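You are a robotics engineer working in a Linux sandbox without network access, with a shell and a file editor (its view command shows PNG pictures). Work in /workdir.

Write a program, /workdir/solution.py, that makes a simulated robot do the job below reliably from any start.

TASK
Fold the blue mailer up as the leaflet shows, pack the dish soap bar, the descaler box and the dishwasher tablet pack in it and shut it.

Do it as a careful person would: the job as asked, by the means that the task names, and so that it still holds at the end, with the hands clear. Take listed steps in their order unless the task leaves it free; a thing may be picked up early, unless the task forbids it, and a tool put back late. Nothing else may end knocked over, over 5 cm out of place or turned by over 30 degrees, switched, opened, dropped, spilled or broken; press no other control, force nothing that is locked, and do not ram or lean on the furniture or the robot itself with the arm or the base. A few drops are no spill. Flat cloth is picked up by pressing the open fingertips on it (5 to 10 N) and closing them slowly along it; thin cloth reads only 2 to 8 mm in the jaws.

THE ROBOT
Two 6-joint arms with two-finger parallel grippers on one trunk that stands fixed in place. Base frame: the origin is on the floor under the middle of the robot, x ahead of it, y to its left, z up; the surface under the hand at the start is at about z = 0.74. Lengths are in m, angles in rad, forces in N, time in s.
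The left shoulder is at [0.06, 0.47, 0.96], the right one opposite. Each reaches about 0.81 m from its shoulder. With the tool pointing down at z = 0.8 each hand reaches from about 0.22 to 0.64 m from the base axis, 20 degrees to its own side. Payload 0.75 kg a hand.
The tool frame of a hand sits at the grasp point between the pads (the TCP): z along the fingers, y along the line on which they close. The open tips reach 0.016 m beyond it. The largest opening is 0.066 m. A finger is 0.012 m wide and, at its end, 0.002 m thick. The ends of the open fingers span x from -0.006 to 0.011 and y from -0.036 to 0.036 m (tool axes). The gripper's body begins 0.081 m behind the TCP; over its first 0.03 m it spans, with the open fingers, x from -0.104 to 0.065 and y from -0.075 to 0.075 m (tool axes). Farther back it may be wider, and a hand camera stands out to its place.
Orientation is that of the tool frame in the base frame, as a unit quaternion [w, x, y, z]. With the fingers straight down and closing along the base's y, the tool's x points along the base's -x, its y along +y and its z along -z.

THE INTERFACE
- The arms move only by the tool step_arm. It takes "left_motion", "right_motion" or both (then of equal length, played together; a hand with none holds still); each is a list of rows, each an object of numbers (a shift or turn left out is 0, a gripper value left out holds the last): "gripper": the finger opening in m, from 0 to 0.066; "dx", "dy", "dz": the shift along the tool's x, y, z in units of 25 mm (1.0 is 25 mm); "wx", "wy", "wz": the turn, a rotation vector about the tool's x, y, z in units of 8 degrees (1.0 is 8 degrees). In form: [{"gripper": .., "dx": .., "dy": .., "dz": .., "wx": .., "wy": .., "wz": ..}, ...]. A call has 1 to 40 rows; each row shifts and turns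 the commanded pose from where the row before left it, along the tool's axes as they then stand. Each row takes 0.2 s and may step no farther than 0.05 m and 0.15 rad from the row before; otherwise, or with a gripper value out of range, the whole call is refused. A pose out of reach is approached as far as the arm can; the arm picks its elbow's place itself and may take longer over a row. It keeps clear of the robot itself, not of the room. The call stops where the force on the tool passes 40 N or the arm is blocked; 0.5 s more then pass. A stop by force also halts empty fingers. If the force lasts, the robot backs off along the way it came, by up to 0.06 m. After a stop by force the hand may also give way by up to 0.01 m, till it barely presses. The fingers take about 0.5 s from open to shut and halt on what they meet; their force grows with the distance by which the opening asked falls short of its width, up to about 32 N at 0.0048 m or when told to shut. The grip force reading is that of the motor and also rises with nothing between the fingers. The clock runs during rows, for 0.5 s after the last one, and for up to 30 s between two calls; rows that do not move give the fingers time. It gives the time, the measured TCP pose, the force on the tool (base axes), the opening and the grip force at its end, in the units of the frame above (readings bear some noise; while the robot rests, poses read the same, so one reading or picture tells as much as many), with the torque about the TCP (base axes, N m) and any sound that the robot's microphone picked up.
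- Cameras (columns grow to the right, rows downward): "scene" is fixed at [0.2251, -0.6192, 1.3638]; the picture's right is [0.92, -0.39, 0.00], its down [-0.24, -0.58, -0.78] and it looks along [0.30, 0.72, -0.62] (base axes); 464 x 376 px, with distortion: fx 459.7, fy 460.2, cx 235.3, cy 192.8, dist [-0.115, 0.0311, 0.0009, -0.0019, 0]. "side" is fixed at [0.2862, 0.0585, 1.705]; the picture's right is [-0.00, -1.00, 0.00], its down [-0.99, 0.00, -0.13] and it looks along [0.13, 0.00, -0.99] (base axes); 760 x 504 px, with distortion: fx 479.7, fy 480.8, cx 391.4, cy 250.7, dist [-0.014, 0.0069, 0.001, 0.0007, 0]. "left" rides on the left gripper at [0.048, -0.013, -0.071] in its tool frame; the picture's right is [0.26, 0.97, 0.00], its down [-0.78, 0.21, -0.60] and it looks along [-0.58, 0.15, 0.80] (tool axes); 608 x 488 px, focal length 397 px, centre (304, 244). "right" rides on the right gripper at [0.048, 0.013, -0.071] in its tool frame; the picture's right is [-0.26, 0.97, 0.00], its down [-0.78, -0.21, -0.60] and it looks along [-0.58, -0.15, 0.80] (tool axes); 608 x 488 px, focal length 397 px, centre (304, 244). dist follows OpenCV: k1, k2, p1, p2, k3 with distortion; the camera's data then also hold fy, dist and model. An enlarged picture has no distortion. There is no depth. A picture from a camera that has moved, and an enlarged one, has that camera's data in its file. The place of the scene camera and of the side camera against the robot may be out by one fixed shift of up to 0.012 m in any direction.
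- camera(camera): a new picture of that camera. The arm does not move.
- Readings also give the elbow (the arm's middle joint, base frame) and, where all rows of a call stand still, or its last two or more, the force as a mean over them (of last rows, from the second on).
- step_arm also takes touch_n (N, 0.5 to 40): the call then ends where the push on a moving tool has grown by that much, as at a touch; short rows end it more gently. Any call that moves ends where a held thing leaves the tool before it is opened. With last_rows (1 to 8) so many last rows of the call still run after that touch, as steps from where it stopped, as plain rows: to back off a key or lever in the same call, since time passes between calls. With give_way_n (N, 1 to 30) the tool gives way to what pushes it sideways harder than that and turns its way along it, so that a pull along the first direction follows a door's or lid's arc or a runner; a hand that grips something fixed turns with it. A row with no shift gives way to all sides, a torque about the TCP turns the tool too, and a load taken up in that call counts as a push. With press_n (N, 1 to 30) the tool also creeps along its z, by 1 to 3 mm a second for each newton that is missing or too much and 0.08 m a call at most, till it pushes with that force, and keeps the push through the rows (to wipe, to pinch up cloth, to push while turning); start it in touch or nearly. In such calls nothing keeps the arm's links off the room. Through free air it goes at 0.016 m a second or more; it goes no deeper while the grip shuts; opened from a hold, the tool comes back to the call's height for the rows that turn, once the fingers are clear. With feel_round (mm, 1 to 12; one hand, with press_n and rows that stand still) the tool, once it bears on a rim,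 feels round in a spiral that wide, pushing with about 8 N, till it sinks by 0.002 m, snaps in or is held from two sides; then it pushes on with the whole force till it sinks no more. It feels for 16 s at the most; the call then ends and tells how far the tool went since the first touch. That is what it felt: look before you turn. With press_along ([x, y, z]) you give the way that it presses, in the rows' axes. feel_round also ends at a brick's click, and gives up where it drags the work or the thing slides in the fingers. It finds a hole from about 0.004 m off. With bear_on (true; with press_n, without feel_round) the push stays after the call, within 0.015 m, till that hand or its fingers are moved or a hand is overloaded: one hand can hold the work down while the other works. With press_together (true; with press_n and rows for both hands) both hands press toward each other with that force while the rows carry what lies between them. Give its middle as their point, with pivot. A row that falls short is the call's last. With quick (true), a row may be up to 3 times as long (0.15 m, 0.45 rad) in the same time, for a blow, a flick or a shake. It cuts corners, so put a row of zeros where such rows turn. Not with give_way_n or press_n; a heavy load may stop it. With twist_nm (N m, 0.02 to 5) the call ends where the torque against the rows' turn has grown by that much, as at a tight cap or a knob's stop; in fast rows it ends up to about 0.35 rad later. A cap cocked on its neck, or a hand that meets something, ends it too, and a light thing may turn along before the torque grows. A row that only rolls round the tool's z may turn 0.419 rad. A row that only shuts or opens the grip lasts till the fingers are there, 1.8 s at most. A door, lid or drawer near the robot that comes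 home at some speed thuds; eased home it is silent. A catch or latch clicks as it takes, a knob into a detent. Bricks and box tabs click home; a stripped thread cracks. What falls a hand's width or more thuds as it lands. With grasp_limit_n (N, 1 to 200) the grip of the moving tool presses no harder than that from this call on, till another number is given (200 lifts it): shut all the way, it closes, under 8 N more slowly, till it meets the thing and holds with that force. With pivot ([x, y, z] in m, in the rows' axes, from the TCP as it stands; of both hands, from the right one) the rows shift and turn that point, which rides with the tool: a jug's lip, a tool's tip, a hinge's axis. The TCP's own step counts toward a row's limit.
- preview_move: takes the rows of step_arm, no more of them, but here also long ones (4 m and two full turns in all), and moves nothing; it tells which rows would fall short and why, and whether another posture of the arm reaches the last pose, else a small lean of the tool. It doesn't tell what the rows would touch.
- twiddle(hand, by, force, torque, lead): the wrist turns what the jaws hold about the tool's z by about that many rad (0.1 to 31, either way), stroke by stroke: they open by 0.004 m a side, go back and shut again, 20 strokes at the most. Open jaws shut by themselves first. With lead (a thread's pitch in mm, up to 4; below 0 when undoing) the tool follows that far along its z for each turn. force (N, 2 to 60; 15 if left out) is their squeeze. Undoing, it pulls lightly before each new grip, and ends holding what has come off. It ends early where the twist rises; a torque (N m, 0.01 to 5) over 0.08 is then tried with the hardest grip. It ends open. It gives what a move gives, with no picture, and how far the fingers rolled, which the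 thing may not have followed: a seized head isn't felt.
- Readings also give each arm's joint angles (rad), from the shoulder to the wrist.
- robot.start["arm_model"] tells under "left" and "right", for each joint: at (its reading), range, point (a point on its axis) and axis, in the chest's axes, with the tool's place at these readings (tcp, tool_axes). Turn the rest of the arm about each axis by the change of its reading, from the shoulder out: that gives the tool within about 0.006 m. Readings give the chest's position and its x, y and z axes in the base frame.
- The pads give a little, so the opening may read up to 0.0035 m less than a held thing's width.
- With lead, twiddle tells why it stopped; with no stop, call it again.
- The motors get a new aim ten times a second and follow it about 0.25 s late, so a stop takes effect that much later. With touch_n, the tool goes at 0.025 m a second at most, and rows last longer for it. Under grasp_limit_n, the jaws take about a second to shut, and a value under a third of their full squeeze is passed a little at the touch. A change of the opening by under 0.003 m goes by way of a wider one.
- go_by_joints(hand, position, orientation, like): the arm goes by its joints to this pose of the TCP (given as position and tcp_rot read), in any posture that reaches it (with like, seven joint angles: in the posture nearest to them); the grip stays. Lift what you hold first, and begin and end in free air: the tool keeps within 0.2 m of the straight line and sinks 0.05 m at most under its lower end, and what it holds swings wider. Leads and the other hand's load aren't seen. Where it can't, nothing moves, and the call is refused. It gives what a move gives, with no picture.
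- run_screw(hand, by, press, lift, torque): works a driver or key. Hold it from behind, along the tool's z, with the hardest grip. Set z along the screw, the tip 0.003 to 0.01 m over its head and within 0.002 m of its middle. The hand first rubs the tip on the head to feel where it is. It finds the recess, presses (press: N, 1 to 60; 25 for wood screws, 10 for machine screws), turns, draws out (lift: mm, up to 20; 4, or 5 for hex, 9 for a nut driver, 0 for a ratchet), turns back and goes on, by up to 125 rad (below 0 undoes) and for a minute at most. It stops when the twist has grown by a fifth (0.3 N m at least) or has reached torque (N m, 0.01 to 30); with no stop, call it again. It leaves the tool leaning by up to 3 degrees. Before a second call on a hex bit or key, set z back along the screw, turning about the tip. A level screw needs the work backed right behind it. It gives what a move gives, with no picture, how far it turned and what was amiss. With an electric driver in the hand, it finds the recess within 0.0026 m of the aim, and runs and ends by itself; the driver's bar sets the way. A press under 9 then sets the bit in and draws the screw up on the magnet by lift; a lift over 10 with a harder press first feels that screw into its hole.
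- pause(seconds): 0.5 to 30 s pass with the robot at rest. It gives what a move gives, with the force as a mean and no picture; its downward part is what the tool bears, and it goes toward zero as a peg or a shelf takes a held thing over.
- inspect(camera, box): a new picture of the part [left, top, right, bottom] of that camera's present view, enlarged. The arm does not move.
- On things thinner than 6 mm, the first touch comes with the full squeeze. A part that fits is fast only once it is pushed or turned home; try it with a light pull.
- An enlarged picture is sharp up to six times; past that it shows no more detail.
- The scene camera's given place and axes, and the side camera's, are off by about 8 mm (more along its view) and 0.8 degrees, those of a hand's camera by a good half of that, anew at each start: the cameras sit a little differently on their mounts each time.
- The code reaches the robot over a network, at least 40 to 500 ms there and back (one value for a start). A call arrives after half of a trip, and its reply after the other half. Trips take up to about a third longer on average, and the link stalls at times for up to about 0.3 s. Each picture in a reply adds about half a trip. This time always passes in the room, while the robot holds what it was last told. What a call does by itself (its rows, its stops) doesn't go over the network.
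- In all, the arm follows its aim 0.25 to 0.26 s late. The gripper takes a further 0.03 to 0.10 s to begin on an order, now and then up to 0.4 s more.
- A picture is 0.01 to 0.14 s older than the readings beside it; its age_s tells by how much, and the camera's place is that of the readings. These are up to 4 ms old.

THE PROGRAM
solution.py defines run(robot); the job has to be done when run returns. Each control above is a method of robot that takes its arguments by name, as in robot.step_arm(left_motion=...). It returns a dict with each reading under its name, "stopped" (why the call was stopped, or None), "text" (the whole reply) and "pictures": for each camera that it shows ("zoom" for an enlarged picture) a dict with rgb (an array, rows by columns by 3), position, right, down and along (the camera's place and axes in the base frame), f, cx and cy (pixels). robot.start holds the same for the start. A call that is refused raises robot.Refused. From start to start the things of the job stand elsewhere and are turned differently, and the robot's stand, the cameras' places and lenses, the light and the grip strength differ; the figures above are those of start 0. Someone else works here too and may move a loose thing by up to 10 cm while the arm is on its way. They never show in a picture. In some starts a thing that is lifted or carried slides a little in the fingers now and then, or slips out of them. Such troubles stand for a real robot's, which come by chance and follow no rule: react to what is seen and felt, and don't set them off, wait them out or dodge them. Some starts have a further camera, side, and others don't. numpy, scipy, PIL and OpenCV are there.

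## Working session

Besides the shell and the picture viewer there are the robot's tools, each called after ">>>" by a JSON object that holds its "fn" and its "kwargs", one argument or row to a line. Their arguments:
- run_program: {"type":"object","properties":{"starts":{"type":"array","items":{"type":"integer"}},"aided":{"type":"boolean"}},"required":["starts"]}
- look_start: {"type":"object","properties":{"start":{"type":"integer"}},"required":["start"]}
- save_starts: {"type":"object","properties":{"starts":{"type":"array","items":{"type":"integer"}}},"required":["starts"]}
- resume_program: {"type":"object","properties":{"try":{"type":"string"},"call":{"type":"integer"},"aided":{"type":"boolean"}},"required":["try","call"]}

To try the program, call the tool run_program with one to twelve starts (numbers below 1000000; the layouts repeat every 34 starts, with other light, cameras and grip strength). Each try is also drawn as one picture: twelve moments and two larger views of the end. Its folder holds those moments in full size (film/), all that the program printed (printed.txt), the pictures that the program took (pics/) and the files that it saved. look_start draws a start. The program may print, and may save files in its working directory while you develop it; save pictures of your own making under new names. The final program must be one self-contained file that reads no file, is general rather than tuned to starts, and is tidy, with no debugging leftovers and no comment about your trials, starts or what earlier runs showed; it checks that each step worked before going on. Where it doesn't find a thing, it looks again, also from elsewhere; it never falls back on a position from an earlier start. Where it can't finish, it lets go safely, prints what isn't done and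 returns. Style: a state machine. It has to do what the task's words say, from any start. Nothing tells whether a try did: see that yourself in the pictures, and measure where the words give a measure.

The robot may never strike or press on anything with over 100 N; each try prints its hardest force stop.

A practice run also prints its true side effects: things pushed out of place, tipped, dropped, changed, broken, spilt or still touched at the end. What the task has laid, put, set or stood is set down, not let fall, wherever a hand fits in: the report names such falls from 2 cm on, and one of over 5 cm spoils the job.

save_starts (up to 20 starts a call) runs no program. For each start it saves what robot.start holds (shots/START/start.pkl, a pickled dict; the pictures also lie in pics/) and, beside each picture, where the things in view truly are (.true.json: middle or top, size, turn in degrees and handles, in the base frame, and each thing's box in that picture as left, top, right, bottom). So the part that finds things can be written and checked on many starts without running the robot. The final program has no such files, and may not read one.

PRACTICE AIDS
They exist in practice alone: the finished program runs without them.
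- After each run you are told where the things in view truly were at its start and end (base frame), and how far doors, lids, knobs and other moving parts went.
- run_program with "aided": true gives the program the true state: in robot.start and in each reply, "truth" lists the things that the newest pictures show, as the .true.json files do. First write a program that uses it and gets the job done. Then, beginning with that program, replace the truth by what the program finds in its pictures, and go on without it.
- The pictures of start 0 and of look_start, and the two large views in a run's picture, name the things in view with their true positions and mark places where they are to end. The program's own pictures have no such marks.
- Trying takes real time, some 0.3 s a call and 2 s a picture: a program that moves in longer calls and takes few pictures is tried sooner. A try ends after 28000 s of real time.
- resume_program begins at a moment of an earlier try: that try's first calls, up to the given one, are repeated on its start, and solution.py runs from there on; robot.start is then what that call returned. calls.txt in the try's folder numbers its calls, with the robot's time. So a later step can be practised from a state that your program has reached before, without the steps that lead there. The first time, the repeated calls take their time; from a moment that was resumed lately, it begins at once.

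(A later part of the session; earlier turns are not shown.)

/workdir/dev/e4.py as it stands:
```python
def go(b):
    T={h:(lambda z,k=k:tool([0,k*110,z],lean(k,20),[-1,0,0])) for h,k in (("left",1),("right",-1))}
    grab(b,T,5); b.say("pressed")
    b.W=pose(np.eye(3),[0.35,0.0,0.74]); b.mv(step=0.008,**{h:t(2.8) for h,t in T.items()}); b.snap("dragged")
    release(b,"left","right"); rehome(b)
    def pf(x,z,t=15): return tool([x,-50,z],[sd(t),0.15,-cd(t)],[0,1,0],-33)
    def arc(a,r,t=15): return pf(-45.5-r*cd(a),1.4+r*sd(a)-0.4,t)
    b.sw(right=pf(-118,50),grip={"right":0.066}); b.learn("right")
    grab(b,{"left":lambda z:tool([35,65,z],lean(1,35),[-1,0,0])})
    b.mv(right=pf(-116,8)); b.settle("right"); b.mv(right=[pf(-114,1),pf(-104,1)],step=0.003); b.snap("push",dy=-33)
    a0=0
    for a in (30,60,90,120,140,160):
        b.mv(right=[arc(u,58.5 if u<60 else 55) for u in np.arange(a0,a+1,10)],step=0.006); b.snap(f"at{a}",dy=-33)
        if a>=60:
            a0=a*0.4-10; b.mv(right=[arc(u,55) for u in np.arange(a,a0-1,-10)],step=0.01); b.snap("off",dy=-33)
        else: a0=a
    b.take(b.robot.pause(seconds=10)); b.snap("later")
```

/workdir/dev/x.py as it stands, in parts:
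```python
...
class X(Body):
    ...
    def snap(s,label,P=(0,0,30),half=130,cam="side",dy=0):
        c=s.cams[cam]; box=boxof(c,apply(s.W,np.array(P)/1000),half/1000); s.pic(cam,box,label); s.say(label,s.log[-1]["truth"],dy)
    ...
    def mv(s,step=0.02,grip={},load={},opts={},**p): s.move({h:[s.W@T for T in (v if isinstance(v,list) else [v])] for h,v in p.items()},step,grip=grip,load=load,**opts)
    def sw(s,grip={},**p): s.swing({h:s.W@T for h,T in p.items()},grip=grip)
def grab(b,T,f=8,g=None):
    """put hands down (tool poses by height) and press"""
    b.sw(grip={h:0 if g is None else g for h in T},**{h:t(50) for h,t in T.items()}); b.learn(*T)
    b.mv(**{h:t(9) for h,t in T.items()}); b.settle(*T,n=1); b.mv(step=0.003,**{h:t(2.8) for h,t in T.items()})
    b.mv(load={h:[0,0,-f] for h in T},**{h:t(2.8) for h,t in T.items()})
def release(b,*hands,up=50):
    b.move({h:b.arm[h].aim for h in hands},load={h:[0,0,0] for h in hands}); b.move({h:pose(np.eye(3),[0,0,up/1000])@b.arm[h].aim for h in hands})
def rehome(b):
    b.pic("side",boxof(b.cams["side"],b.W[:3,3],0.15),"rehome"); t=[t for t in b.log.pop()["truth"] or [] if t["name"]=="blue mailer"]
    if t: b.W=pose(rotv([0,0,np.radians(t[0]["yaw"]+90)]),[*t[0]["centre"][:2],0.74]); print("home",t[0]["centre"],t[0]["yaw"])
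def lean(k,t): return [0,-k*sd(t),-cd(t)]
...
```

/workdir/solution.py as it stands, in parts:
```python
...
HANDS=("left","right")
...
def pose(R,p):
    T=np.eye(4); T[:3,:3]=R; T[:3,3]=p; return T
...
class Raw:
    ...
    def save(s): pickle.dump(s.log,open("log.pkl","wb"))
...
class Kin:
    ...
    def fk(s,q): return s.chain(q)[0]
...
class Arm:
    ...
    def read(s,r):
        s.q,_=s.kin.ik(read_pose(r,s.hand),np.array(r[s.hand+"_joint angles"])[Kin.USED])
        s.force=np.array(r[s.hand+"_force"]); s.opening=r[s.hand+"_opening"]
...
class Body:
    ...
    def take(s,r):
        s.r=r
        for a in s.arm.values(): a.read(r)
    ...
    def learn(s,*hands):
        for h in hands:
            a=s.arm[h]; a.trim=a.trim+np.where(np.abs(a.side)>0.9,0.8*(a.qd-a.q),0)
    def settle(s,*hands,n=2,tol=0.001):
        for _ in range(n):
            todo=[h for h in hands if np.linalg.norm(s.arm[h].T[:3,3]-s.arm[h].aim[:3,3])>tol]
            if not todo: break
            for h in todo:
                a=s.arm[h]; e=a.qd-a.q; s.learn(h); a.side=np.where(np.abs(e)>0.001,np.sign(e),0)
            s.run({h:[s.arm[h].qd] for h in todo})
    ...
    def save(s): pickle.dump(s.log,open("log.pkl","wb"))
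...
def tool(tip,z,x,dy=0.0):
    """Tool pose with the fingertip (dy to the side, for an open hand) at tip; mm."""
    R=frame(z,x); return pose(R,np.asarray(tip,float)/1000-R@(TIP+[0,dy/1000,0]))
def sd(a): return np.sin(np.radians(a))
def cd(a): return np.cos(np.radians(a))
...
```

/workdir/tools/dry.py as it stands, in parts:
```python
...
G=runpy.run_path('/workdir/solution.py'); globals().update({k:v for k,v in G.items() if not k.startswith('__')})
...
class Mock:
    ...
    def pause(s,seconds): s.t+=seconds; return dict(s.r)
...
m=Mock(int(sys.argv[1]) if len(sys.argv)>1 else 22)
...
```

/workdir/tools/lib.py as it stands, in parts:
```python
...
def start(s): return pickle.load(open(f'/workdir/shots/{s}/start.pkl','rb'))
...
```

```bash
cd /workdir && cat dev/model.py dev/shape.py tools/mk.py tools/dry.py tools/show.py
```

```text
THICK=0.0028
def mirrored(pts): return pts+[(x,-y) for x,y in pts[::-1]]
def panel_table():
    """name: parent, outline and a point and the axis of its crease, in mm on the flat blank (x to the lid, y to the left)."""
    t={"base":(None,mirrored([(-45.55,83.3),(45.55,83.3)]),(0,0),(1,0)),
       "front":("base",mirrored([(-97,2),(-101,8.5),(-107.8,11.3),(-107.8,79.9),(-45.55,79.9)]),(-45.55,0),(0,1)),
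       "back":("base",mirrored([(45.55,79.9),(108.4,79.9)]),(45.55,0),(0,-1)),
       "lid":("back",mirrored([(108.4,72.3),(196,72.3)]),(108.4,0),(0,-1)),
       "tuck":("lid",mirrored([(196,67.2),(230,67.2),(239,65.5),(246.3,60.6),(251,53.5),(252.7,45)]),(196,0),(0,-1))}
    ear=[(49,79.9),(49,116.6),(53.2,121),(90.3,121),(104.9,96),(106,79.9)]
    for n,k in (("left",1),("right",-1)):
        for name,parent,pts,y in (
            ("outer","base",[(-45.5,83.3),(-46.7,89.5),(-46.7,146.3),(46.7,146.3),(46.7,89.5),(45.5,83.3)],83.3),
            ("top",n+" outer",[(-42.4,146.3),(-42.3,153.15),(42.3,153.15),(42.4,146.3)],146.3),
            ("inner",n+" top",[(-42.3,153.15),(-39.2,213.9),(39.2,213.9),(42.3,153.15)],153.15),
            ("back ear","back",ear,79.9),("front ear","front",[(-x,y) for x,y in ear[::-1]],79.9),
            ("wing","lid",[(111.7,72.3),(112.8,81),(117.2,92.8),(124.9,104),(136.5,116.2),(148.5,125.6),(170.2,125.6),(189.6,72.3)],72.3)):
            t[n+" "+name]=(parent,[(a,k*b) for a,b in pts[::k]],(0,k*y),(k,0))
    return t
PANELS=panel_table(); NAMES=list(PANELS); HINGES=NAMES[1:]
def panel_poses(angles):
    """Pose of each panel (flat-blank coordinates to mailer frame, whose origin is in the base's mid plane); angles in degrees."""
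    out={"base":np.eye(4)}
    for n in HINGES:
        parent,_,c,a=PANELS[n]; c=np.array([*c,0])/1000; R=rotv(np.array([*a,0])*np.radians(angles.get(n,0)))
        out[n]=out[parent]@pose(R,c-R@c)
    return out
def apply(T,P): return np.asarray(P)@T[:3,:3].T+T[:3,3]
def rim_samples(step=0.003):
    """Points on the cut edges: panel, place and outward normal."""
    polys={n:np.float32(PANELS[n][1]) for n in NAMES}; out=[]
    for n,p in polys.items():
        for a,b in zip(p,np.roll(p,-1,0)):
            L=np.linalg.norm(b-a); d=(b-a)/L; nrm=np.array([-d[1],d[0]]); k=max(1,int(L/1000/step))
            for u in (np.arange(k)+0.5)/k:
                q=a+u*(b-a); o=q+0.8*nrm
                if not any(cv2.pointPolygonTest(v,tuple(map(float,o)),False)>=0 for v in polys.values()) and not (abs(q[0])<12 and abs(q[1])>213):
                    out.append((NAMES.index(n),*q/1000,*nrm))
    for k in (1,-1):
        for x in np.arange(-9,10,3.0):
            out+=[(0,x/1000,k*0.074,0,k),(0,x/1000,k*0.0794,0,-k)]
        out+=[(0,e*0.011,k*0.0767,-e,0) for e in (1,-1)]
    return np.array(out)
RIM=rim_samples()
class Cam:
    def __init__(s,pic):
        s.rgb=pic["rgb"]; s.T=pose(Rot.from_matrix(np.stack([pic["right"],pic["down"],pic["along"]],1)).as_matrix(),pic["position"])
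        s.f=np.array([pic["f"],pic.get("fy",pic["f"])]); s.c=np.array([pic["cx"],pic["cy"]])-0.5; s.dist=pic.get("dist")
    def project(s,P,T=None):
        T=s.T if T is None else T; Q=(np.asarray(P)-T[:3,3])@T[:3,:3]; z=np.maximum(Q[...,2:],1e-3); n=Q[...,:2]/z
        if s.dist is not None:
            k1,k2,p1,p2,k3=s.dist; x,y=n[...,0],n[...,1]; r=np.minimum(x*x+y*y,1.2); g=1+r*(k1+r*(k2+r*k3))
            n=np.stack([x*g+2*p1*x*y+p2*(r+2*x*x),y*g+p1*(r+2*y*y)+2*p2*x*y],-1)
        return n*s.f+s.c
def sample(img,uv):
    uv=np.float32(uv); sh=uv.shape[:-1]; uv=uv.reshape(sh[0],-1,2)
    return cv2.remap(img,uv[...,0],uv[...,1],cv2.INTER_LINEAR,borderValue=0).reshape(*sh,*img.shape[2:])
def nudge(T,d): return pose(rotv(d[3:])@T[:3,:3],T[:3,3]+d[:3])
def fit_flat(cam,M,T=None,reaches=(40,25,12,6,4,3,3),keep=None):
    """Camera pose from the outline of the flat blank at M."""
    T=cam.T if T is None else T; T0=T; im=cam.rgb.astype("f4"); blue=cv2.GaussianBlur(im[...,2]-0.6*im[...,0],(0,0),0.7)
    isblue=cv2.GaussianBlur(((im[...,2]-im[...,0])>0.2*im[...,2]+8).astype("f4"),(0,0),0.7); warm=cv2.GaussianBlur((im[...,0]-im[...,2]>12).astype("f4"),(0,0),0.7)
    rim=RIM if keep is None else RIM[np.isin(RIM[:,0],[NAMES.index(n) for n in keep])]
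    P=apply(M,np.c_[rim[:,1:3],np.full(len(rim),THICK/2)]); N=np.c_[rim[:,3:5],np.zeros(len(rim))]@M[:3,:3].T; D=np.cross(N,M[:3,2])
    h,w=blue.shape
    for reach in reaches:
        uv=cam.project(P,T); t=cam.project(P+1e-4*D,T)-uv; n=np.c_[-t[:,1],t[:,0]]; n/=np.linalg.norm(n,axis=1)[:,None]+1e-12
        n*=np.sign(((cam.project(P+1e-4*N,T)-uv)*n).sum(1))[:,None]
        ks=np.arange(-reach-2,reach+2.1,0.5); G=uv[:,None]+ks[None,:,None]*n[:,None]
        pr=sample(blue,G); g=pr[:,:-4]-pr[:,4:]; C=G[:,2:-2]
        ok=(sample(isblue,C-2.5*n[:,None])>0.5)&(np.maximum(sample(warm,C+3*n[:,None]),sample(warm,C+6*n[:,None]))>0.5)
        sc=np.where(ok,g,0)*(1-0.5*np.abs(ks[2:-2])/(reach+1)); i=np.clip(sc.argmax(1),1,g.shape[1]-2); j=np.arange(len(i))
        a,b,c=g[j,i-1],g[j,i],g[j,i+1]; off=ks[2:-2][i]+0.5*np.clip(0.5*(a-c)/np.minimum(a-2*b+c,-1e-3),-1,1)
        use=(sc.max(1)>10)&(uv[:,0]>3)&(uv[:,0]<w-4)&(uv[:,1]>3)&(uv[:,1]<h-4)
        if use.sum()<15: return T0,0,9
        E=(uv+off[:,None]*n)[use]; Pu=P[use]; nu=n[use]
        for _ in range(4):
            f=lambda A:((cam.project(Pu,A)-E)*nu).sum(1)
            r=f(T); J=np.stack([(f(nudge(T,1e-5*e))-r)/1e-5 for e in np.eye(6)],1); sg=max(reach/5,0.6); W=1/(1+(r/sg)**2)/sg**2
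            Pr=np.diag(1/np.r_[[0.01]*3,[0.06]*3]**2); d0=np.r_[T[:3,3]-T0[:3,3],logr(T[:3,:3]@T0[:3,:3].T)]
            T=nudge(T,-np.linalg.solve(J.T@(J*W[:,None])+Pr,J.T@(W*r)+Pr@d0))
    return T,int((np.abs(r)<1).sum()),float(np.median(np.abs(r)))
def flat_pose(x,y,yaw): return pose(rotv([0,0,yaw]),[x,y,0.74+THICK/2])
def block(x,y,z,step=8):
    g=[np.linspace(a,b,int(abs(b-a)/step)+2) for a,b in (x,y,z)]; P=np.stack(np.meshgrid(*g,indexing="ij"),-1); m=np.ones(P.shape[:3],bool); m[1:-1,1:-1,1:-1]=False
    return P[m]
def finger_points():
    out=[]
    for z in np.r_[16,13,10,np.arange(6,-82,-5.0)]:
        x0=np.interp(z,[-81,-66,-58,16],[-22,-29,-28,-1.5]); x1=np.interp(z,[-81,-62,-52,-36,16],[16,27,27,17,8.5])
        y0=np.interp(z,[-81,16],[6,0]); y1=np.interp(z,[-81,-42,16],[27,24,1.8])
        out+=[(x,y,z) for x in np.linspace(x0,x1,5) for y in (y0,y1)]
    return np.array(out)
FINGER=finger_points()
TRUNK=np.vstack([block((-25,15),(-75,75),(-110,-81)),block((15,30),(-45,45),(-110,-81)),block((-104,-55),(-22,22),(-145,-83)),block((-55,-25),(-18,18),(-135,-105)),block((-32,28),(-30,30),(-230,-110),12)])
def hand_points(hand,opening):
    """Points on the gripper's surface, in the tool frame."""
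    f=FINGER+[0,500*opening,0]; y=13 if hand=="right" else -13
    return np.vstack([f,f*[1,-1,1],TRUNK,block((42,65),(y-12,y+12),(-90,-65))])/1000
import sys,pickle,numpy as np
TP=pickle.load(open('/workdir/tmp/true_pose.pkl','rb')); st=pickle.load(open('/workdir/shots/22/start.pkl','rb'))
cams={k:{**v,'rgb':np.zeros((v['rgb'].shape[0]//8,v['rgb'].shape[1]//8,0),'u1')} for k,v in st['pictures'].items()}
src=''.join(open(f'/workdir/dev/{f}.py').read() for f in ('base','kin','model','arm','x'))
src+=f"YAW22={TP[22][0]}; C22={[float(v) for v in TP[22][1]/1000]}; CAMS={pickle.dumps(cams)!r}\n"+open(sys.argv[1]).read()
open('/workdir/solution.py','w').write(src)
import sys,pickle,numpy as np,runpy,io,contextlib,os
os.chdir('/workdir/tmp')
G=runpy.run_path('/workdir/solution.py'); globals().update({k:v for k,v in G.items() if not k.startswith('__')})
exec(open('/workdir/dev/shape.py').read()); from scipy.spatial import cKDTree
class Mock:
    class Refused(Exception): pass
    def __init__(s,n):
        s.start=pickle.load(open(f'/workdir/shots/{n}/start.pkl','rb')); s.r=dict(s.start); s.K={h:Kin(s.start,h) for h in HANDS}
        s.T={h:read_pose(s.r,h) for h in HANDS}; s.q={h:np.array(s.r[h+'_joint angles'])[Kin.USED] for h in HANDS}; s.t=0; s.n=0
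    def step_arm(s,**kw):
        s.n+=1; s.t+=0.6+0.2*max(len(v) for k,v in kw.items() if k.endswith('motion'))
        tr={h:[s.T[h]] for h in HANDS}
        for h in HANDS:
            for row in kw.get(h+'_motion',[]):
                d=np.array([row.get(k,0) for k in ('dx','dy','dz')])*0.025; w=np.array([row.get(k,0) for k in ('wx','wy','wz')])*np.radians(8)
                assert np.linalg.norm(d)<=0.05 and np.linalg.norm(w)<=0.15,(h,d,w)
                s.T[h]=s.T[h]@pose(rotv(w),d); s.q[h],e=s.K[h].ik(s.T[h],s.q[h])
                if abs(s.q[h][4])<0.2: print('  near singular',s.n,h,np.degrees(s.q[h]).round(),file=sys.stderr)
                tr[h].append(s.T[h])
                if 'gripper' in row: s.r[h+'_opening']=row['gripper']
            x,y,z,w=Rot.from_matrix(s.T[h][:3,:3]).as_quat(); s.r[h+'_position']=s.T[h][:3,3].copy(); s.r[h+'_tcp_rot']=[w,x,y,z]; s.r[h+'_joint angles']=np.insert(s.q[h],2,0)
        gap=9;plate=9;low=9
        for i in range(max(map(len,tr.values()))):
            P=[apply(tr[h][min(i,len(tr[h])-1)],hand_points(h,s.r[h+'_opening'])) for h in HANDS]; A=np.vstack(P)
            gap=min(gap,cKDTree(P[0]).query(P[1],distance_upper_bound=0.05)[0].min()); plate=min(plate,np.maximum(A[:,0]-0.175,A[:,2]-0.83).min()); low=min(low,A[:,2].min()-0.74)
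        if gap<0.025 or plate<0.012 or low<-0.012: print('  call',s.n,'gap %.0f plate %.0f low %.0f'%(gap*1e3,plate*1e3,low*1e3),file=sys.stderr)
        return dict(s.r)
    def pause(s,seconds): s.t+=seconds; return dict(s.r)
    def camera(s,camera): return {'pictures':s.start['pictures']}
    def inspect(s,camera,box): return {'pictures':{'zoom':s.start['pictures'][camera]}}
m=Mock(int(sys.argv[1]) if len(sys.argv)>1 else 22)
with contextlib.redirect_stdout(io.StringIO()): G['run'](m)
print('dry ok',m.n,'calls',round(m.t),'s')
import sys,pickle,glob,os
sys.path.insert(0,'/workdir/tools'); from mont import mont
d=sorted(glob.glob('/workdir/runs/*'),key=os.path.getmtime)[-1]
W=int(sys.argv[1]) if len(sys.argv)>1 else 4
L=[l for l in pickle.load(open(d+'/log.pkl','rb')) if 'pic' in l]
if len(sys.argv)>2: L=eval('L['+sys.argv[2]+']')
w=min(1600//W,600)
mont([l['pic']['rgb'][:,:,::-1] for l in L],'/workdir/tmp/a.png',W,(w,int(w*0.81)),[l['label'] for l in L]); print(d,len(L))
```

```bash
cd /workdir && ls start0/pics shots/22 shots/22/pics runs; cat tools/lib.py tools/geo.py tools/mont.py; cat shots/22/pics/*side*.true.json | head -c 5000
```

```text
runs:
003_start0
004_start22
005_start22
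006_start12
006_start22
007_start22
008_start22
009_start22

shots/22:
pics
start.pkl

shots/22/pics:
000_left.json
000_left.png
000_left.true.json
000_right.json
000_right.png
000_right.true.json
000_scene.json
000_scene.png
000_scene.true.json
000_side.json
000_side.png
000_side.true.json

start0/pics:
000_left.json
000_left.png
000_right.json
000_right.png
000_scene.json
000_scene.png
000_side.json
000_side.png
import sys,pickle,glob,json,os
sys.path.insert(0,'/workdir/tools'); from mont import mont
for f in ('base','kin','model'): exec(open(f'/workdir/dev/{f}.py').read())
np.set_printoptions(precision=1,suppress=True,linewidth=200)
TP=pickle.load(open('/workdir/tmp/true_pose.pkl','rb'))
def true_M(s): y,c=TP[s%34]; return flat_pose(c[0]/1000,c[1]/1000,y)
def start(s): return pickle.load(open(f'/workdir/shots/{s}/start.pkl','rb'))
def draw(cam,M,ang={},T=None,col=(0,255,255),im=None,z=THICK/2):
    im=cam.rgb[:,:,::-1].copy() if im is None else im; pp=panel_poses(ang)
    for n in NAMES:
        p=np.array(PANELS[n][1])/1000; p=np.vstack([np.linspace(a,b,6) for a,b in zip(p,np.roll(p,-1,0))]); P=apply(M@pp[n],np.c_[p,np.full(len(p),z)])
        TT=cam.T if T is None else T; uv=cam.project(P,TT); ok=(P-TT[:3,3])@TT[:3,2]>0.01
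        for i in range(len(uv)-1):
            if ok[i] and ok[i+1]: cv2.line(im,tuple(np.int32(uv[i]*8)),tuple(np.int32(uv[i+1]*8)),col,1,cv2.LINE_AA,3)
    return im
exec(open('/workdir/dev/shape.py').read())
from scipy.spatial import cKDTree
def panel_gap(P,M,ang,names=None):
    """distance (mm) of points to each panel"""
    pp=panel_poses(ang); out={}
    for n in names or NAMES:
        Q=apply(inv(M@pp[n]),P)*1000; poly=np.array(PANELS[n][1]); a=poly; b=np.roll(poly,-1,0); d=b-a
        t=np.clip(((Q[:,None,:2]-a)*d).sum(2)/(d*d).sum(1),0,1); e=np.linalg.norm(Q[:,None,:2]-a-t[...,None]*d,axis=2).min(1)
        cross=((a[:,1]>Q[:,1:2])!=(b[:,1]>Q[:,1:2]))&(Q[:,:1]<a[:,0]+(Q[:,1:2]-a[:,1])*d[:,0]/np.where(d[:,1]==0,1e-9,d[:,1]))
        e[cross.sum(1)%2==1]=0; out[n]=np.hypot(e,np.maximum(np.abs(Q[:,2])-1.4,0)).min()
    return out
def views(M,ang,hands,size=420,span=0.42,c=(0,0,0.09)):
    """three orthographic views in the mailer frame; hands: list of (hand,T,opening)"""
    pp=panel_poses(ang); ims=[]
    for U,V in (([0,-1,0],[0,0,-1]),([1,0,0],[0,0,-1]),([0,-1,0],[-1,0,0])):
        im=np.full((size,size,3),255,'u1'); f=lambda P:np.int32((np.c_[(P-c)@U,(P-c)@V]/span+0.5)*size)
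        for h,T,g in hands:
            for u in f(apply(inv(M)@T,hand_points(h,g))): cv2.circle(im,tuple(map(int,u)),1,(0,0,200) if h=='right' else (0,150,0),-1)
        for n in NAMES:
            p=np.array(PANELS[n][1])/1000; cv2.polylines(im,[f(apply(pp[n],np.c_[p,0*p[:,0]]))],True,(200,80,0),1)
        ims.append(im)
    return np.hstack(ims)
import cv2,glob,numpy as np,sys
def mont(fs,out,W=2,sz=(700,600),labels=None):
    t=[]
    for i,f in enumerate(fs):
        im=cv2.imread(f) if isinstance(f,str) else f
        s=min(sz[0]/im.shape[1],sz[1]/im.shape[0]); im=cv2.resize(im,None,fx=s,fy=s,interpolation=cv2.INTER_AREA if s<1 else cv2.INTER_CUBIC)
        c=np.zeros((sz[1],sz[0],3),np.uint8); c[:im.shape[0],:im.shape[1]]=im[:sz[1],:sz[0]]
        lab=labels[i] if labels else (f.split('/')[-1][:-4] if isinstance(f,str) else '')
        cv2.putText(c,lab,(4,16),0,0.5,(0,0,0),3); cv2.putText(c,lab,(4,16),0,0.5,(0,255,255),1); t.append(c)
    while len(t)%W: t.append(t[0]*0)
    cv2.imwrite(out,np.vstack([np.hstack(t[i:i+W]) for i in range(0,len(t),W)]))
if __name__=='__main__':
    W=int(sys.argv[1]); w=int(sys.argv[2]); fs=sys.argv[3:]
    mont(fs,'/workdir/tmp/a.png',W,(w,int(w*0.81)))
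{"time_s": 0.0, "things": [{"name": "blue mailer", "centre": [0.305, 0.025, 0.741], "size": [0.166, 0.091, 0.003], "yaw": -91.0, "tilt": 0, "foot_top_z": [0.74, 0.743], "box": [356, 202, 435, 280]}, {"name": "dish soap bar", "centre": [0.287, 0.337, 0.749], "size": [0.072, 0.046, 0.018], "yaw": -31.0, "tilt": 0, "foot_top_z": [0.74, 0.758], "box": [293, 331, 322, 370]}, {"name": "blue mailer inside", "top": [0.309, 0.025, 0.743], "size": [0.122, 0.064], "yaw": -91.0}, {"name": "descaler box", "centre": [0.521, 0.192, 0.748], "size": [0.068, 0.04, 0.017], "yaw": -110.0, "tilt": 0, "foot_top_z": [0.74, 0.757], "box": [259, 217, 295, 247]}, {"name": "dishwasher tablet pack", "centre": [0.476, -0.189, 0.748], "size": [0.074, 0.042, 0.017], "yaw": -54.0, "tilt": 0, "foot_top_z": [0.74, 0.757], "box": [391, 111, 411, 143]}, {"name": "vent tube", "centre": [0.442, 0.425, 0.8], "size": [0.035, 0.035, 0.1], "yaw": -90.0, "tilt": 0, "foot_top_z": [0.75, 0.85], "box": [207, 324, 221, 341]}, {"name": "vent tube", "centre": [0.372, 0.425, 0.8], "size": [0.035, 0.035, 0.1], "yaw": -90.0, "tilt": 0, "foot_top_z": [0.75, 0.85], "box": [228, 348, 246, 366]}, {"name": "vent tube", "centre": [0.512, 0.425, 0.8], "size": [0.035, 0.035, 0.1], "yaw": -90.0, "tilt": 0, "foot_top_z": [0.75, 0.85]}, {"name": "blue mailer right wall top", "centre": [0.303, -0.125, 0.741], "moves": "turns", "axis": [-1.0, 0.01, 0.0], "pivot": [0.303, -0.121, 0.741], "now": -0.0, "shut_open": [90.0, 0.0], "box": [424, 181, 453, 207]}, {"name": "blue mailer right outer wall", "centre": [0.304, -0.09, 0.741], "moves": "turns", "axis": [-1.0, 0.01, 0.0], "pivot": [0.304, -0.058, 0.741], "now": -0.0, "shut_open": [90.0, 0.0], "box": [406, 182, 453, 227]}, {"name": "blue mailer right back ear", "centre": [0.379, -0.075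, 0.741], "handles": [[0.376, -0.089, 0.741]], "moves": "turns", "axis": [-1.0, 0.01, 0.0], "pivot": [0.382, -0.056, 0.741], "now": 0.0, "shut_open": [90.0, 0.0], "box": [385, 177, 414, 202]}, {"name": "blue mailer right inner wall", "centre": [0.303, -0.159, 0.741], "handles": [[0.303, -0.182, 0.741]], "moves": "turns", "axis": [-1.0, 0.01, 0.0], "pivot": [0.303, -0.128, 0.741], "now": -0.0, "shut_open": [90.0, 0.0], "box": [426, 164, 469, 205]}, {"name": "blue mailer right front ear", "centre": [0.229, -0.074, 0.741], "handles": [[0.232, -0.088, 0.741]], "moves": "turns", "axis": [-1.0, 0.01, 0.0], "pivot": [0.226, -0.054, 0.741], "now": -0.0, "shut_open": [90.0, 0.0], "box": [435, 217, 460, 245]}, {"name": "blue mailer right lid wing", "centre": [0.456, -0.071, 0.741], "handles": [[0.463, -0.094, 0.741]], "moves": "turns", "axis": [-1.0, 0.01, 0.0], "pivot": [0.455, -0.048, 0.741], "now": 0.0, "shut_open": [90.0, 0.0], "box": [357, 155, 386, 187]}, {"name": "blue mailer back wall", "centre": [0.382, 0.024, 0.741], "moves": "turns", "axis": [-0.01, -1.0, 0.0], "pivot": [0.35, 0.025, 0.741], "now": -0.0, "shut_open": [90.0, 0.0], "box": [337, 185, 404, 252]}, {"name": "blue mailer front wall", "centre": [0.228, 0.026, 0.741], "moves": "turns", "axis": [0.01, 1.0, 0.0], "pivot": [0.259, 0.026, 0.741], "now": 0.0, "shut_open": [90.0, 0.0], "box": [387, 228, 454, 298]}]}
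```

View /workdir/start0/pics/000_scene.png

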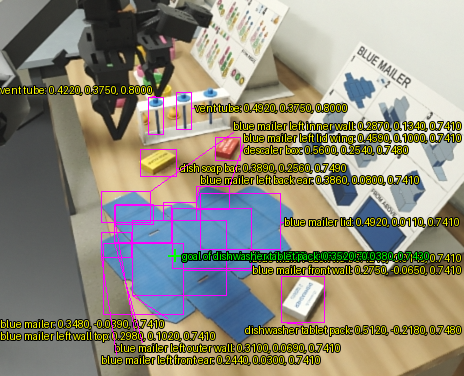

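```bash
cd /workdir && ls runs/003_start0 runs/003_start0/pics runs/004_start22/pics tmp; cat runs/009_start22/printed.txt
```

```text
runs/003_start0:
calls.txt
film
film.png
pics
printed.txt
solution.py

runs/003_start0/pics:
000_left.json
000_left.png
000_right.json
000_right.png
000_scene.json
000_scene.png
000_side.json
000_side.png
001_zoom.json
001_zoom.png
002_zoom.json
002_zoom.png
003_zoom.json
003_zoom.png
004_zoom.json
004_zoom.png
005_zoom.json
005_zoom.png
006_zoom.json
006_zoom.png
007_zoom.json
007_zoom.png
008_zoom.json
008_zoom.png
009_zoom.json
009_zoom.png
010_zoom.json
010_zoom.png
011_zoom.json
011_zoom.png
012_zoom.json
012_zoom.png

runs/004_start22/pics:
000_left.json
000_left.png
000_right.json
000_right.png
000_scene.json
000_scene.png
000_side.json
000_side.png

tmp:
a.png
b.png
log.pkl
ov0.png
ov1.png
ov2.png
rect.pkl
t.py
true_pose.pkl
low L [ 0.6 30.6  7.8] [ 0.  -0.9  1.1] R [ -22.2 -224.6    9. ] [-2.2 -1.4  2. ] | 
settled L [ 1.8 30.6  8.5] [-1.9  2.6 -0.3] R [ -22.8 -224.1    7.6] [-1.7  0.1  1.7] | 
touch L [ 2.8 29.3  3.7] [-2.4  3.5  1.3] R [ -22.6 -224.2    7.6] [-1.2 -0.4  2.1] | 
load L [ 3.2 29.2  3.1] [-2.3  2.8  8.5] R [ -22.5 -224.2    7.6] [-0.7  0.   1.5] | 
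-222,1 L [ 3.2 29.2  3.1] [-2.1  2.   8.4] R [ -20.7 -221.7    0.9] [-1.8 -1.   2.6] | M[0 0 1] y-1 t0
-216,1 L [ 3.2 29.2  3.1] [-2.1  1.8  7.3] R [ -20.  -216.7    0.2] [-0.9 -1.5  1.1] | M[0 0 1] y-1 t0
-212,1 L [ 3.2 29.2  3.1] [-2.5  1.4  8.5] R [ -20.3 -213.9    0.1] [-2.1 -3.2  2.3] | M[0 0 1] y-1 t0
-209,1 L [ 3.3 29.2  3.1] [-1.6  1.1  9. ] R [ -20.1 -213.8   -0.1] [-4.4 -8.   7.8] | M[0 0 1] y-1 t0
-208,4 L [ 3.2 29.3  3.1] [-1.5  1.6  9.5] R [ -20.1 -213.6    0.5] [-0.8 -5.3 -2.7] | M[0 0 1] y-1 t0
-207,10 L [ 3.2 29.9  3.1] [-2.1  3.4  9.9] R [ -19.6 -212.4    6. ] [ 2.2 -4.9 -2.9] | M[0 1 1] y0 t0 Rinner=1 Router=1 Rtop=1
-204,20 L [ 3.4 30.2  3.1] [-1.8  2.5  9.5] R [ -18.5 -210.2   17.1] [ 0.3 -6.  -2.1] | M[1 1 1] y0 t0 Rinner=7 Rtop=7
-198,35 L [ 3.4 30.2  3.1] [-2.6  3.4 10.1] R [ -18.7 -205.1   31.9] [-0.7 -6.4 -1. ] | M[1 1 1] y0 t0 Rinner=12 Router=1 Rtop=12
-188,50 L [ 3.4 30.2  3.1] [-1.7  2.1 11.8] R [ -18.7 -193.    47.9] [ 0.1 -3.2 -1.4] | M[1 1 1] y0 t0 Rinner=27 Router=1 Rtop=18
-170,60 L [ 3.5 30.2  3.1] [-2.5  3.  10.6] R [ -18.9 -173.7   59.4] [-1.  -3.2 -0.2] | M[1 1 1] y0 t0 Rinner=49 Rtop=18
-150,65 L [ 3.5 30.2  3.1] [-1.3  1.6 10.7] R [ -19.  -153.1   63.9] [-2.  -2.9  2.5] | M[1 1 1] y0 t0 Rinner=72 Rtop=16
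off L [ 3.5 30.1  3.1] [-2.3  1.8 10.8] R [ -21.2 -217.6   85.7] [ 1.7  1.4 -2.1] | M[1 1 1] y0 t0 Rinner=33 Rtop=5
```

```bash
cd /workdir && python3 tools/mont.py 3 520 runs/003_start0/pics/00[1-6]_zoom.png
```

```text
(no output)
```

View /workdir/tmp/a.png

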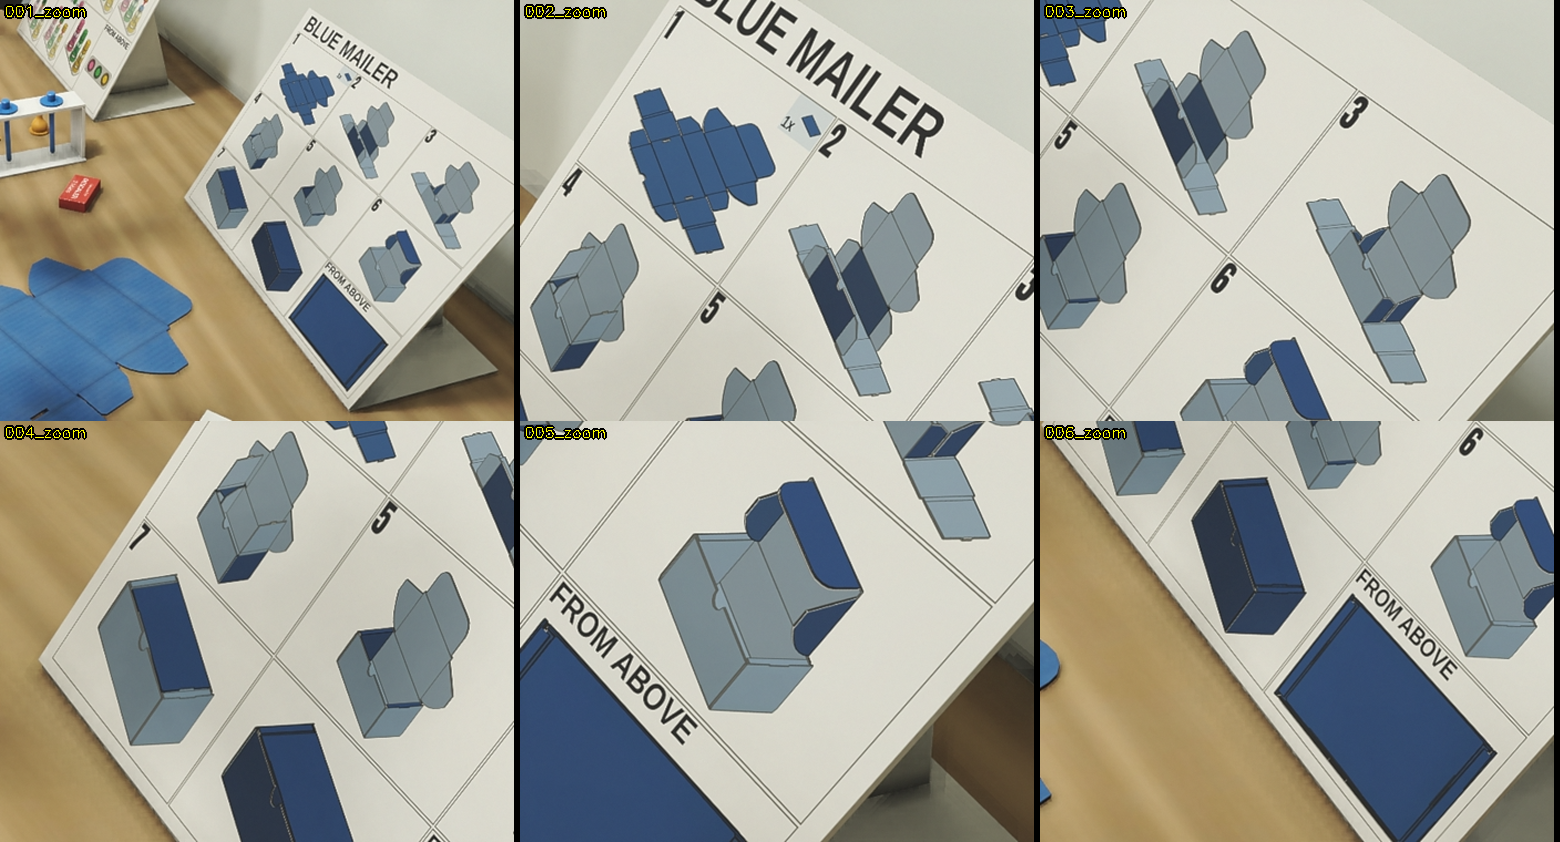

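```bash
cd /workdir && sed -i 's/return tool(\[x,-50,z\],\[sd(t),0.15,-cd(t)\],\[0,1,0\],-33)/return tool([x,-50,z],[sd(t),0.15,-cd(t)],[0,-1,0],33)/; s/dy=-33/dy=33/g' dev/e4.py && python3 tools/mk.py dev/e4.py && python3 tools/dry.py; python3 - <<'E'
exec(open('/workdir/tools/lib.py').read()); exec(open('/workdir/dev/arm.py').read())
T=tool([0,0,0],[sd(15),0.15,-cd(15)],[0,-1,0],33); print(T.round(3).tolist())
E
```

```text
dry ok 29 calls 68 s
[[0.038, -0.966, 0.256, 0.028], [-0.989, 0.0, 0.148, 0.001], [-0.143, -0.259, -0.955, 0.024], [0.0, 0.0, 0.0, 1.0]]  call 14 gap 9000 plate 18 low -15
  call 15 gap 9000 plate -4 low -15
  call 16 gap 9000 plate -4 low -15
  call 17 gap 9000 plate -4 low -15
  call 18 gap 9000 plate -5 low -15
  call 19 gap 9000 plate 5 low -15
  call 20 gap 9000 plate 29 low -15
  call 21 gap 9000 plate 8 low -15
  call 22 gap 9000 plate 3 low -15
  call 23 gap 9000 plate 16 low -15
  call 24 gap 9000 plate 15 low -15
  call 25 gap 9000 plate 23 low -15
  call 26 gap 41 plate 23 low -15
  call 27 gap 40 plate 33 low -15
  call 28 gap 31 plate 33 low -15
  call 29 gap 29 plate 44 low -15
```

```bash
cd /workdir && sed -i 's/t=15/t=8/g; s/\[0.35,0.0,0.74\]/[0.365,0.0,0.74]/' dev/e4.py && python3 tools/mk.py dev/e4.py && python3 tools/dry.py
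```

```text
dry ok 29 calls 69 s  call 14 gap 9000 plate 33 low -15
  call 15 gap 9000 plate 17 low -15
  call 16 gap 9000 plate 15 low -15
  call 17 gap 9000 plate 15 low -15
  call 18 gap 9000 plate 17 low -15
  call 19 gap 9000 plate 28 low -15
  call 20 gap 9000 plate 41 low -15
  call 21 gap 9000 plate 32 low -15
  call 22 gap 9000 plate 27 low -15
  call 23 gap 9000 plate 37 low -15
  call 24 gap 49 plate 32 low -15
  call 25 gap 48 plate 42 low -15
  call 26 gap 38 plate 40 low -15
  call 27 gap 37 plate 51 low -15
  call 28 gap 30 plate 46 low -15
  call 29 gap 28 plate 58 low -15
```

>>> {"fn": "run_program", "kwargs": {
  "starts": [22],
  "aided": true
}}

```text
start 22: the program ran to its end; ended at 71 s after 45 calls; force stops 0; side effects: parcel is still touched; picture: runs/010_start22/film.png
truly, at the start (base frame, m): blue mailer middle [0.305, 0.025, 0.741], turned -91.0 degrees; dish soap bar middle [0.287, 0.337, 0.749], turned -31.0 degrees; blue mailer inside top [0.309, 0.025, 0.743], turned -91.0 degrees; descaler box middle [0.521, 0.192, 0.748], turned -110.0 degrees; dishwasher tablet pack middle [0.476, -0.189, 0.748], turned -54.0 degrees; vent tube middle [0.442, 0.425, 0.8], turned -90.0 degrees; vent tube middle [0.372, 0.425, 0.8], turned -90.0 degrees; vent tube middle [0.512, 0.425, 0.8], turned -90.0 degrees; blue mailer right wall top middle [0.303, -0.125, 0.741], turned to -0.0 degrees (shut 90.0, open 0.0); blue mailer right outer wall middle [0.304, -0.09, 0.741], turned to -0.0 degrees (shut 90.0, open 0.0); blue mailer right back ear middle [0.379, -0.075, 0.741], turned to 0.0 degrees (shut 90.0, open 0.0); blue mailer right inner wall middle [0.303, -0.159, 0.741], turned to -0.0 degrees (shut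 90.0, open 0.0); blue mailer right front ear middle [0.229, -0.074, 0.741], turned to -0.0 degrees (shut 90.0, open 0.0); blue mailer right lid wing middle [0.456, -0.071, 0.741], turned to 0.0 degrees (shut 90.0, open 0.0); blue mailer back wall middle [0.382, 0.024, 0.741], turned to -0.0 degrees (shut 90.0, open 0.0); blue mailer front wall middle [0.228, 0.026, 0.741], turned to 0.0 degrees (shut 90.0, open 0.0)
truly, at the end (base frame, m): blue mailer middle [0.361, 0.002, 0.741], turned -90.0 degrees; dish soap bar middle [0.287, 0.337, 0.749], turned -31.0 degrees; blue mailer inside top [0.365, 0.002, 0.743], turned -90.0 degrees; descaler box middle [0.521, 0.192, 0.748], turned -110.0 degrees; dishwasher tablet pack middle [0.476, -0.189, 0.748], turned -54.0 degrees; blue mailer left back ear middle [0.436, 0.102, 0.742], turned to 0.1 degrees (shut 90.0, open 0.0); blue mailer left outer wall middle [0.361, 0.117, 0.742], turned to 0.0 degrees (shut 90.0, open 0.0); blue mailer back wall middle [0.438, 0.002, 0.741], turned to 0.0 degrees (shut 90.0, open 0.0); blue mailer left wall top middle [0.36, 0.152, 0.742], turned to 1.0 degrees (shut 90.0, open 0.0); blue mailer front wall middle [0.285, 0.001, 0.742], turned to 0.1 degrees (shut 90.0, open 0.0); blue mailer right front ear middle [0.287, -0.098, 0.742], turned to 0.0 degrees (shut 90.0, open 0.0); blue mailer right outer wall middle [0.362, -0.113, 0.742], turned to -0.0 degrees (shut 90.0, open 0.0); blue mailer left lid wing middle [0.512, 0.098, 0.742], turned to 0.0 degrees (shut 90.0, open 0.0); blue mailer left front ear middle [0.285, 0.101, 0.742], turned to 0.1 degrees (shut 90.0, open 0.0); blue mailer left inner wall middle [0.36, 0.186, 0.742], turned to -0.0 degrees (shut 90.0, open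 0.0); blue mailer right wall top middle [0.362, -0.148, 0.742], turned to 0.3 degrees (shut 90.0, open 0.0)
truly, parts that move: blue mailer right wall top turns from 90 (shut) to 0 (open) degrees: -0 at the start, -0 to 0.3 on the way, 0.3 at the end; blue mailer right outer wall turns from 90 (shut) to 0 (open) degrees: -0 at the start, -0 to -0 on the way, -0 at the end; blue mailer right back ear turns from 90 (shut) to 0 (open) degrees: 0 at the start, 0 to 0.1 on the way, 0.1 at the end; blue mailer right inner wall turns from 90 (shut) to 0 (open) degrees: -0 at the start, -0 to -0 on the way, -0 at the end; blue mailer right front ear turns from 90 (shut) to 0 (open) degrees: -0 at the start, -0 to -0 on the way, 0 at the end; blue mailer right lid wing turns from 90 (shut) to 0 (open) degrees: 0 at the start, 0 to 0 on the way, 0 at the end; blue mailer back wall turns from 90 (shut) to 0 (open) degrees: -0 at the start, -0 to -0 on the way, 0 at the end; blue mailer front wall turns from 90 (shut) to 0 (open) degrees: 0 at the start, 0 to 0.1 on the way, 0.1 at the end
pressed L [ -1.1 109.2   3. ] [-2.4  1.   8.6] R [  -0.5 -111.6    2.1] [-1.9  0.8  7.9] | 
dragged L [ -5.1 109.8   2.8] [-6.7  5.1 13.3] R [  -6.1 -108.     2.2] [-5.3 -2.6  9.8] | Ltop=1 M[-8  3  1] y0 t0
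home [0.361, 0.002, 0.742] -90.0
push L [35.2 64.   3.2] [-1.5  2.1  9.1] R [-108.1  -47.5    0.9] [-2.7 -3.1  1. ] | Ltop=1 M[0 0 1] y0 t0
at30 L [35.2 64.   3.2] [-2.6  2.4  9.7] R [-97.4 -48.3  27.8] [-0.3 -0.5 -2.4] | Ltop=1 M[0 0 1] y0 t0
at60 L [35.2 64.   3.2] [-2.6  2.8  9.7] R [-74.6 -47.6  48.2] [-2.3 -3.2  0.9] | Ltop=1 M[0 0 1] y0 t0
off L [35.1 64.   3.2] [-1.8  2.5 11.2] R [-96.2 -48.6  20.6] [0.7 1.2 2. ] | Ltop=1 M[0 0 1] y0 t0
at90 L [35.2 63.9  3.2] [-2.4  3.3  9.6] R [-52.3 -47.9  55.5] [-2.1 -4.3  0.1] | Ltop=1 M[0 0 1] y0 t0
off L [35.2 63.9  3.2] [-1.2  2.3 10.7] R [-91.4 -48.3  29.5] [ 0.7 -0.4  0.7] | Ltop=1 M[0 0 1] y0 t0
at120 L [35.2 63.8  3.2] [-0.8  1.3 10.8] R [-22.8 -47.5  50. ] [-3.9 -3.4  0.6] | Ltop=1 M[0 0 1] y0 t0
off L [35.2 63.8  3.2] [-1.1  1.5 11.1] R [-86.  -48.6  36.1] [0.2 1.5 0.9] | Ltop=1 M[0 0 1] y0 t0
at140 L [35.2 63.8  3.2] [-0.5  0.3  9.9] R [ -4.4 -43.3  38. ] [-0.7 -0.9  0.6] | Ltop=1 M[0 0 1] y0 t0
off L [35.2 63.8  3.2] [ 0.5  0.1 10.8] R [-81.4 -49.   39.7] [ 2.7  4.  -1.8] | Ltop=1 M[0 0 1] y0 t0
at160 L [35.2 63.8  3.2] [-0.9  0.4 10.3] R [  3.3 -46.7  23.9] [-3.1 -3.8  1. ] | Ltop=1 M[0 0 1] y0 t0
off L [35.3 63.8  3.2] [-0.4 -0.5 10. ] R [-72.9 -48.8  45.7] [ 2.2  4.2 -1.7] | Ltop=1 M[0 0 1] y0 t0
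later L [35.3 63.8  3.2] [-0.1 -0.8  9.2] R [-41.  -49.   51.3] [ 1.4  0.9 -1.5] | Ltop=1 M[0 0 1] y0 t0
```

```bash
cd /workdir && cat runs/010_start22/calls.txt | cut -c1-150 | head -30; python3 tools/show.py 4 0:4
```

```text
1 3.0 s step_arm
2 4.5 s step_arm
3 5.3 s step_arm
4 6.5 s step_arm
5 7.2 s step_arm
6 9.7 s step_arm
7 9.7 s inspect
8 10.6 s step_arm
9 11.7 s step_arm
10 11.8 s inspect
11 15.4 s step_arm
12 16.6 s step_arm
13 17.7 s step_arm
14 18.5 s step_arm
15 19.6 s step_arm
16 20.4 s step_arm
17 21.7 s step_arm
18 22.4 s step_arm
19 23.3 s step_arm
20 25.3 s step_arm
21 25.3 s inspect
22 27.4 s step_arm
23 27.4 s inspect
24 29.4 s step_arm
25 29.5 s inspect
26 31.1 s step_arm
27 31.1 s inspect
28 35.0 s step_arm
29 35.1 s inspect
30 37.2 s step_arm
/workdir/runs/010_start22 4
```

View /workdir/tmp/a.png

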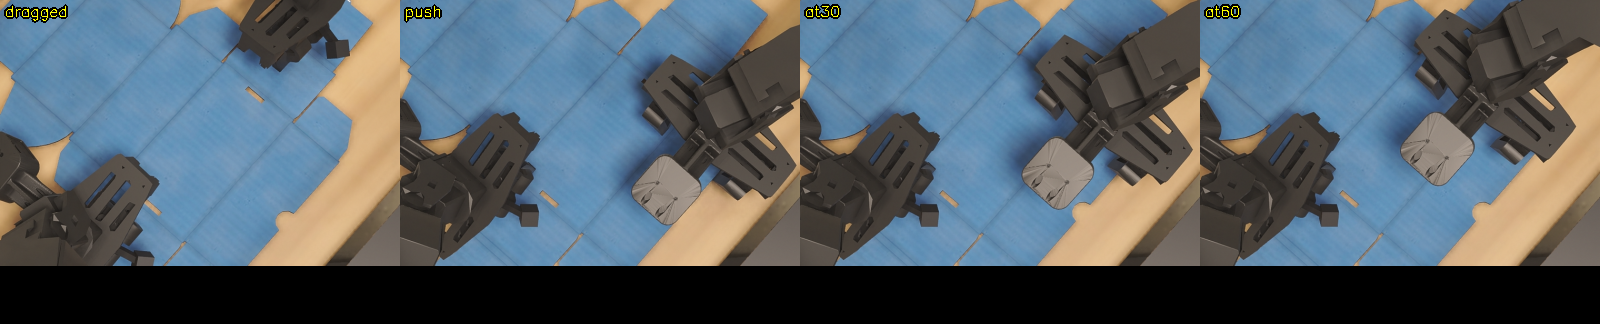

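```bash
cd /workdir && cat >> dev/x.py <<'E'
class Count:
    def __init__(s,robot,n): s._r=robot; s.n=n; s.start=robot.start; s.Refused=robot.Refused
    def __getattr__(s,k):
        f=getattr(s._r,k)
        def g(*a,**kw): s.n+=1; return f(*a,**kw)
        return g
def freeze(b):
    d={k:v for k,v in b.__dict__.items() if k not in("robot","log","r","arm","cams")}
    return pickle.dumps((b.robot.n,d,{h:{k:v for k,v in a.__dict__.items() if k!="kin"} for h,a in b.arm.items()}))
def run(robot):
    robot=Count(robot,0); st=robot.start
    if STATE: robot.start={**pickle.loads(START0),**{k:v for k,v in st.items() if k!="arm_model"}}
    b=X(robot); marks={}
    if STATE:
        robot.n,d,arms=pickle.loads(STATE); b.__dict__.update(d)
        for h in HANDS: b.arm[h].__dict__.update(arms[h])
    try:
        for f in STEPS[FIRST:]:
            marks[f.__name__]=freeze(b); f(b)
        marks["end"]=freeze(b)
    finally:
        b.save(); pickle.dump(marks,open("marks.pkl","wb")); print("marks",{k:pickle.loads(v)[0] for k,v in marks.items()})
E
cat > tools/mk.py <<'E'
"""mk.py dev/eN.py [run mark [first_step]]"""
import sys,pickle,numpy as np,glob
TP=pickle.load(open('/workdir/tmp/true_pose.pkl','rb')); st=pickle.load(open('/workdir/shots/22/start.pkl','rb'))
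cams={k:{**v,'rgb':np.zeros((v['rgb'].shape[0]//8,v['rgb'].shape[1]//8,0),'u1')} for k,v in st['pictures'].items()}
src=''.join(open(f'/workdir/dev/{f}.py').read() for f in ('base','kin','model','arm','x'))
src+=f"YAW22={TP[22][0]}; C22={[float(v) for v in TP[22][1]/1000]}; CAMS={pickle.dumps(cams)!r}\nSTART0={pickle.dumps({k:v for k,v in st.items() if k!='pictures'})!r}\n"+open(sys.argv[1]).read()
if len(sys.argv)>2:
    d=glob.glob(f'/workdir/runs/{int(sys.argv[2]):03d}*')[0]; s=pickle.load(open(d+'/marks.pkl','rb'))[sys.argv[3]]
    src+=f"STATE={s!r}\nFIRST=[f.__name__ for f in STEPS].index({sys.argv[-1]!r})\n"; print('resume',d.split('/')[-1],'call',pickle.loads(s)[0])
else: src+="STATE=None; FIRST=0\n"
open('/workdir/solution.py','w').write(src)
E
python3 - <<'E'
s=open('/workdir/tools/dry.py').read()
s=s.replace("m=Mock(int(sys.argv[1]) if len(sys.argv)>1 else 22)\n","""m=Mock(int(sys.argv[1]) if len(sys.argv)>1 else 22)
if G.get('STATE'):
    for h,a in pickle.loads(G['STATE'])[2].items(): m.q[h]=a['qc']; m.T[h]=m.K[h].fk(a['qc']); m.r[h+'_opening']=a['opening']
""").replace("low<-0.012","low<-0.02")
open('/workdir/tools/dry.py','w').write(s)
E
cat > dev/e4.py <<'E'
def drag(b):
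    T={h:(lambda z,k=k:tool([0,k*110,z],lean(k,20),[-1,0,0])) for h,k in (("left",1),("right",-1))}
    grab(b,T,5)
    b.W=pose(np.eye(3),[0.37,0.0,0.74]); b.mv(step=0.008,**{h:t(2.8) for h,t in T.items()})
    release(b,"left","right"); rehome(b)
def pf(x,z,t=8): return tool([x,-50,z],[sd(t),0.15,-cd(t)],[0,-1,0],33)
def arc(a,r,t=8): return pf(-45.5-r*cd(a),1.4+r*sd(a)-0.4,t)
def hold(b):
    b.sw(right=pf(-118,50),grip={"right":0.066}); b.learn("right")
    grab(b,{"left":lambda z:tool([35,65,z],lean(1,35),[-1,0,0])},10)
    b.mv(right=pf(-116,8)); b.settle("right")
def front(b):
    b.mv(right=[pf(-114,1),pf(-107,1)],step=0.003); b.mv(right=[pf(-107,1)]*2,load={"right":[5,0,0]}); b.snap("push",dy=33)
    b.mv(right=[arc(u,61.5) for u in (3,6,9,12)],load={"right":[5,0,1]}); b.snap("at12",dy=33)
    b.mv(right=[arc(u,60) for u in (18,24,30)],load={"right":[3,0,1]}); b.snap("at30",dy=33)
    a0=30
    for a in (60,90,120,140,160):
        b.mv(right=[arc(u,56) for u in np.arange(a0,a+1,10)],step=0.006,load={"right":[0,0,0]}); b.snap(f"at{a}",dy=33)
        a0=a*0.4-10; b.mv(right=[arc(u,55) for u in np.arange(a,a0-1,-10)],step=0.01); b.snap("off",dy=33)
    b.take(b.robot.pause(seconds=10)); b.snap("later")
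STEPS=[drag,hold,front]
E
python3 tools/mk.py dev/e4.py && python3 tools/dry.py
```

```text
dry ok 31 calls 70 s
```

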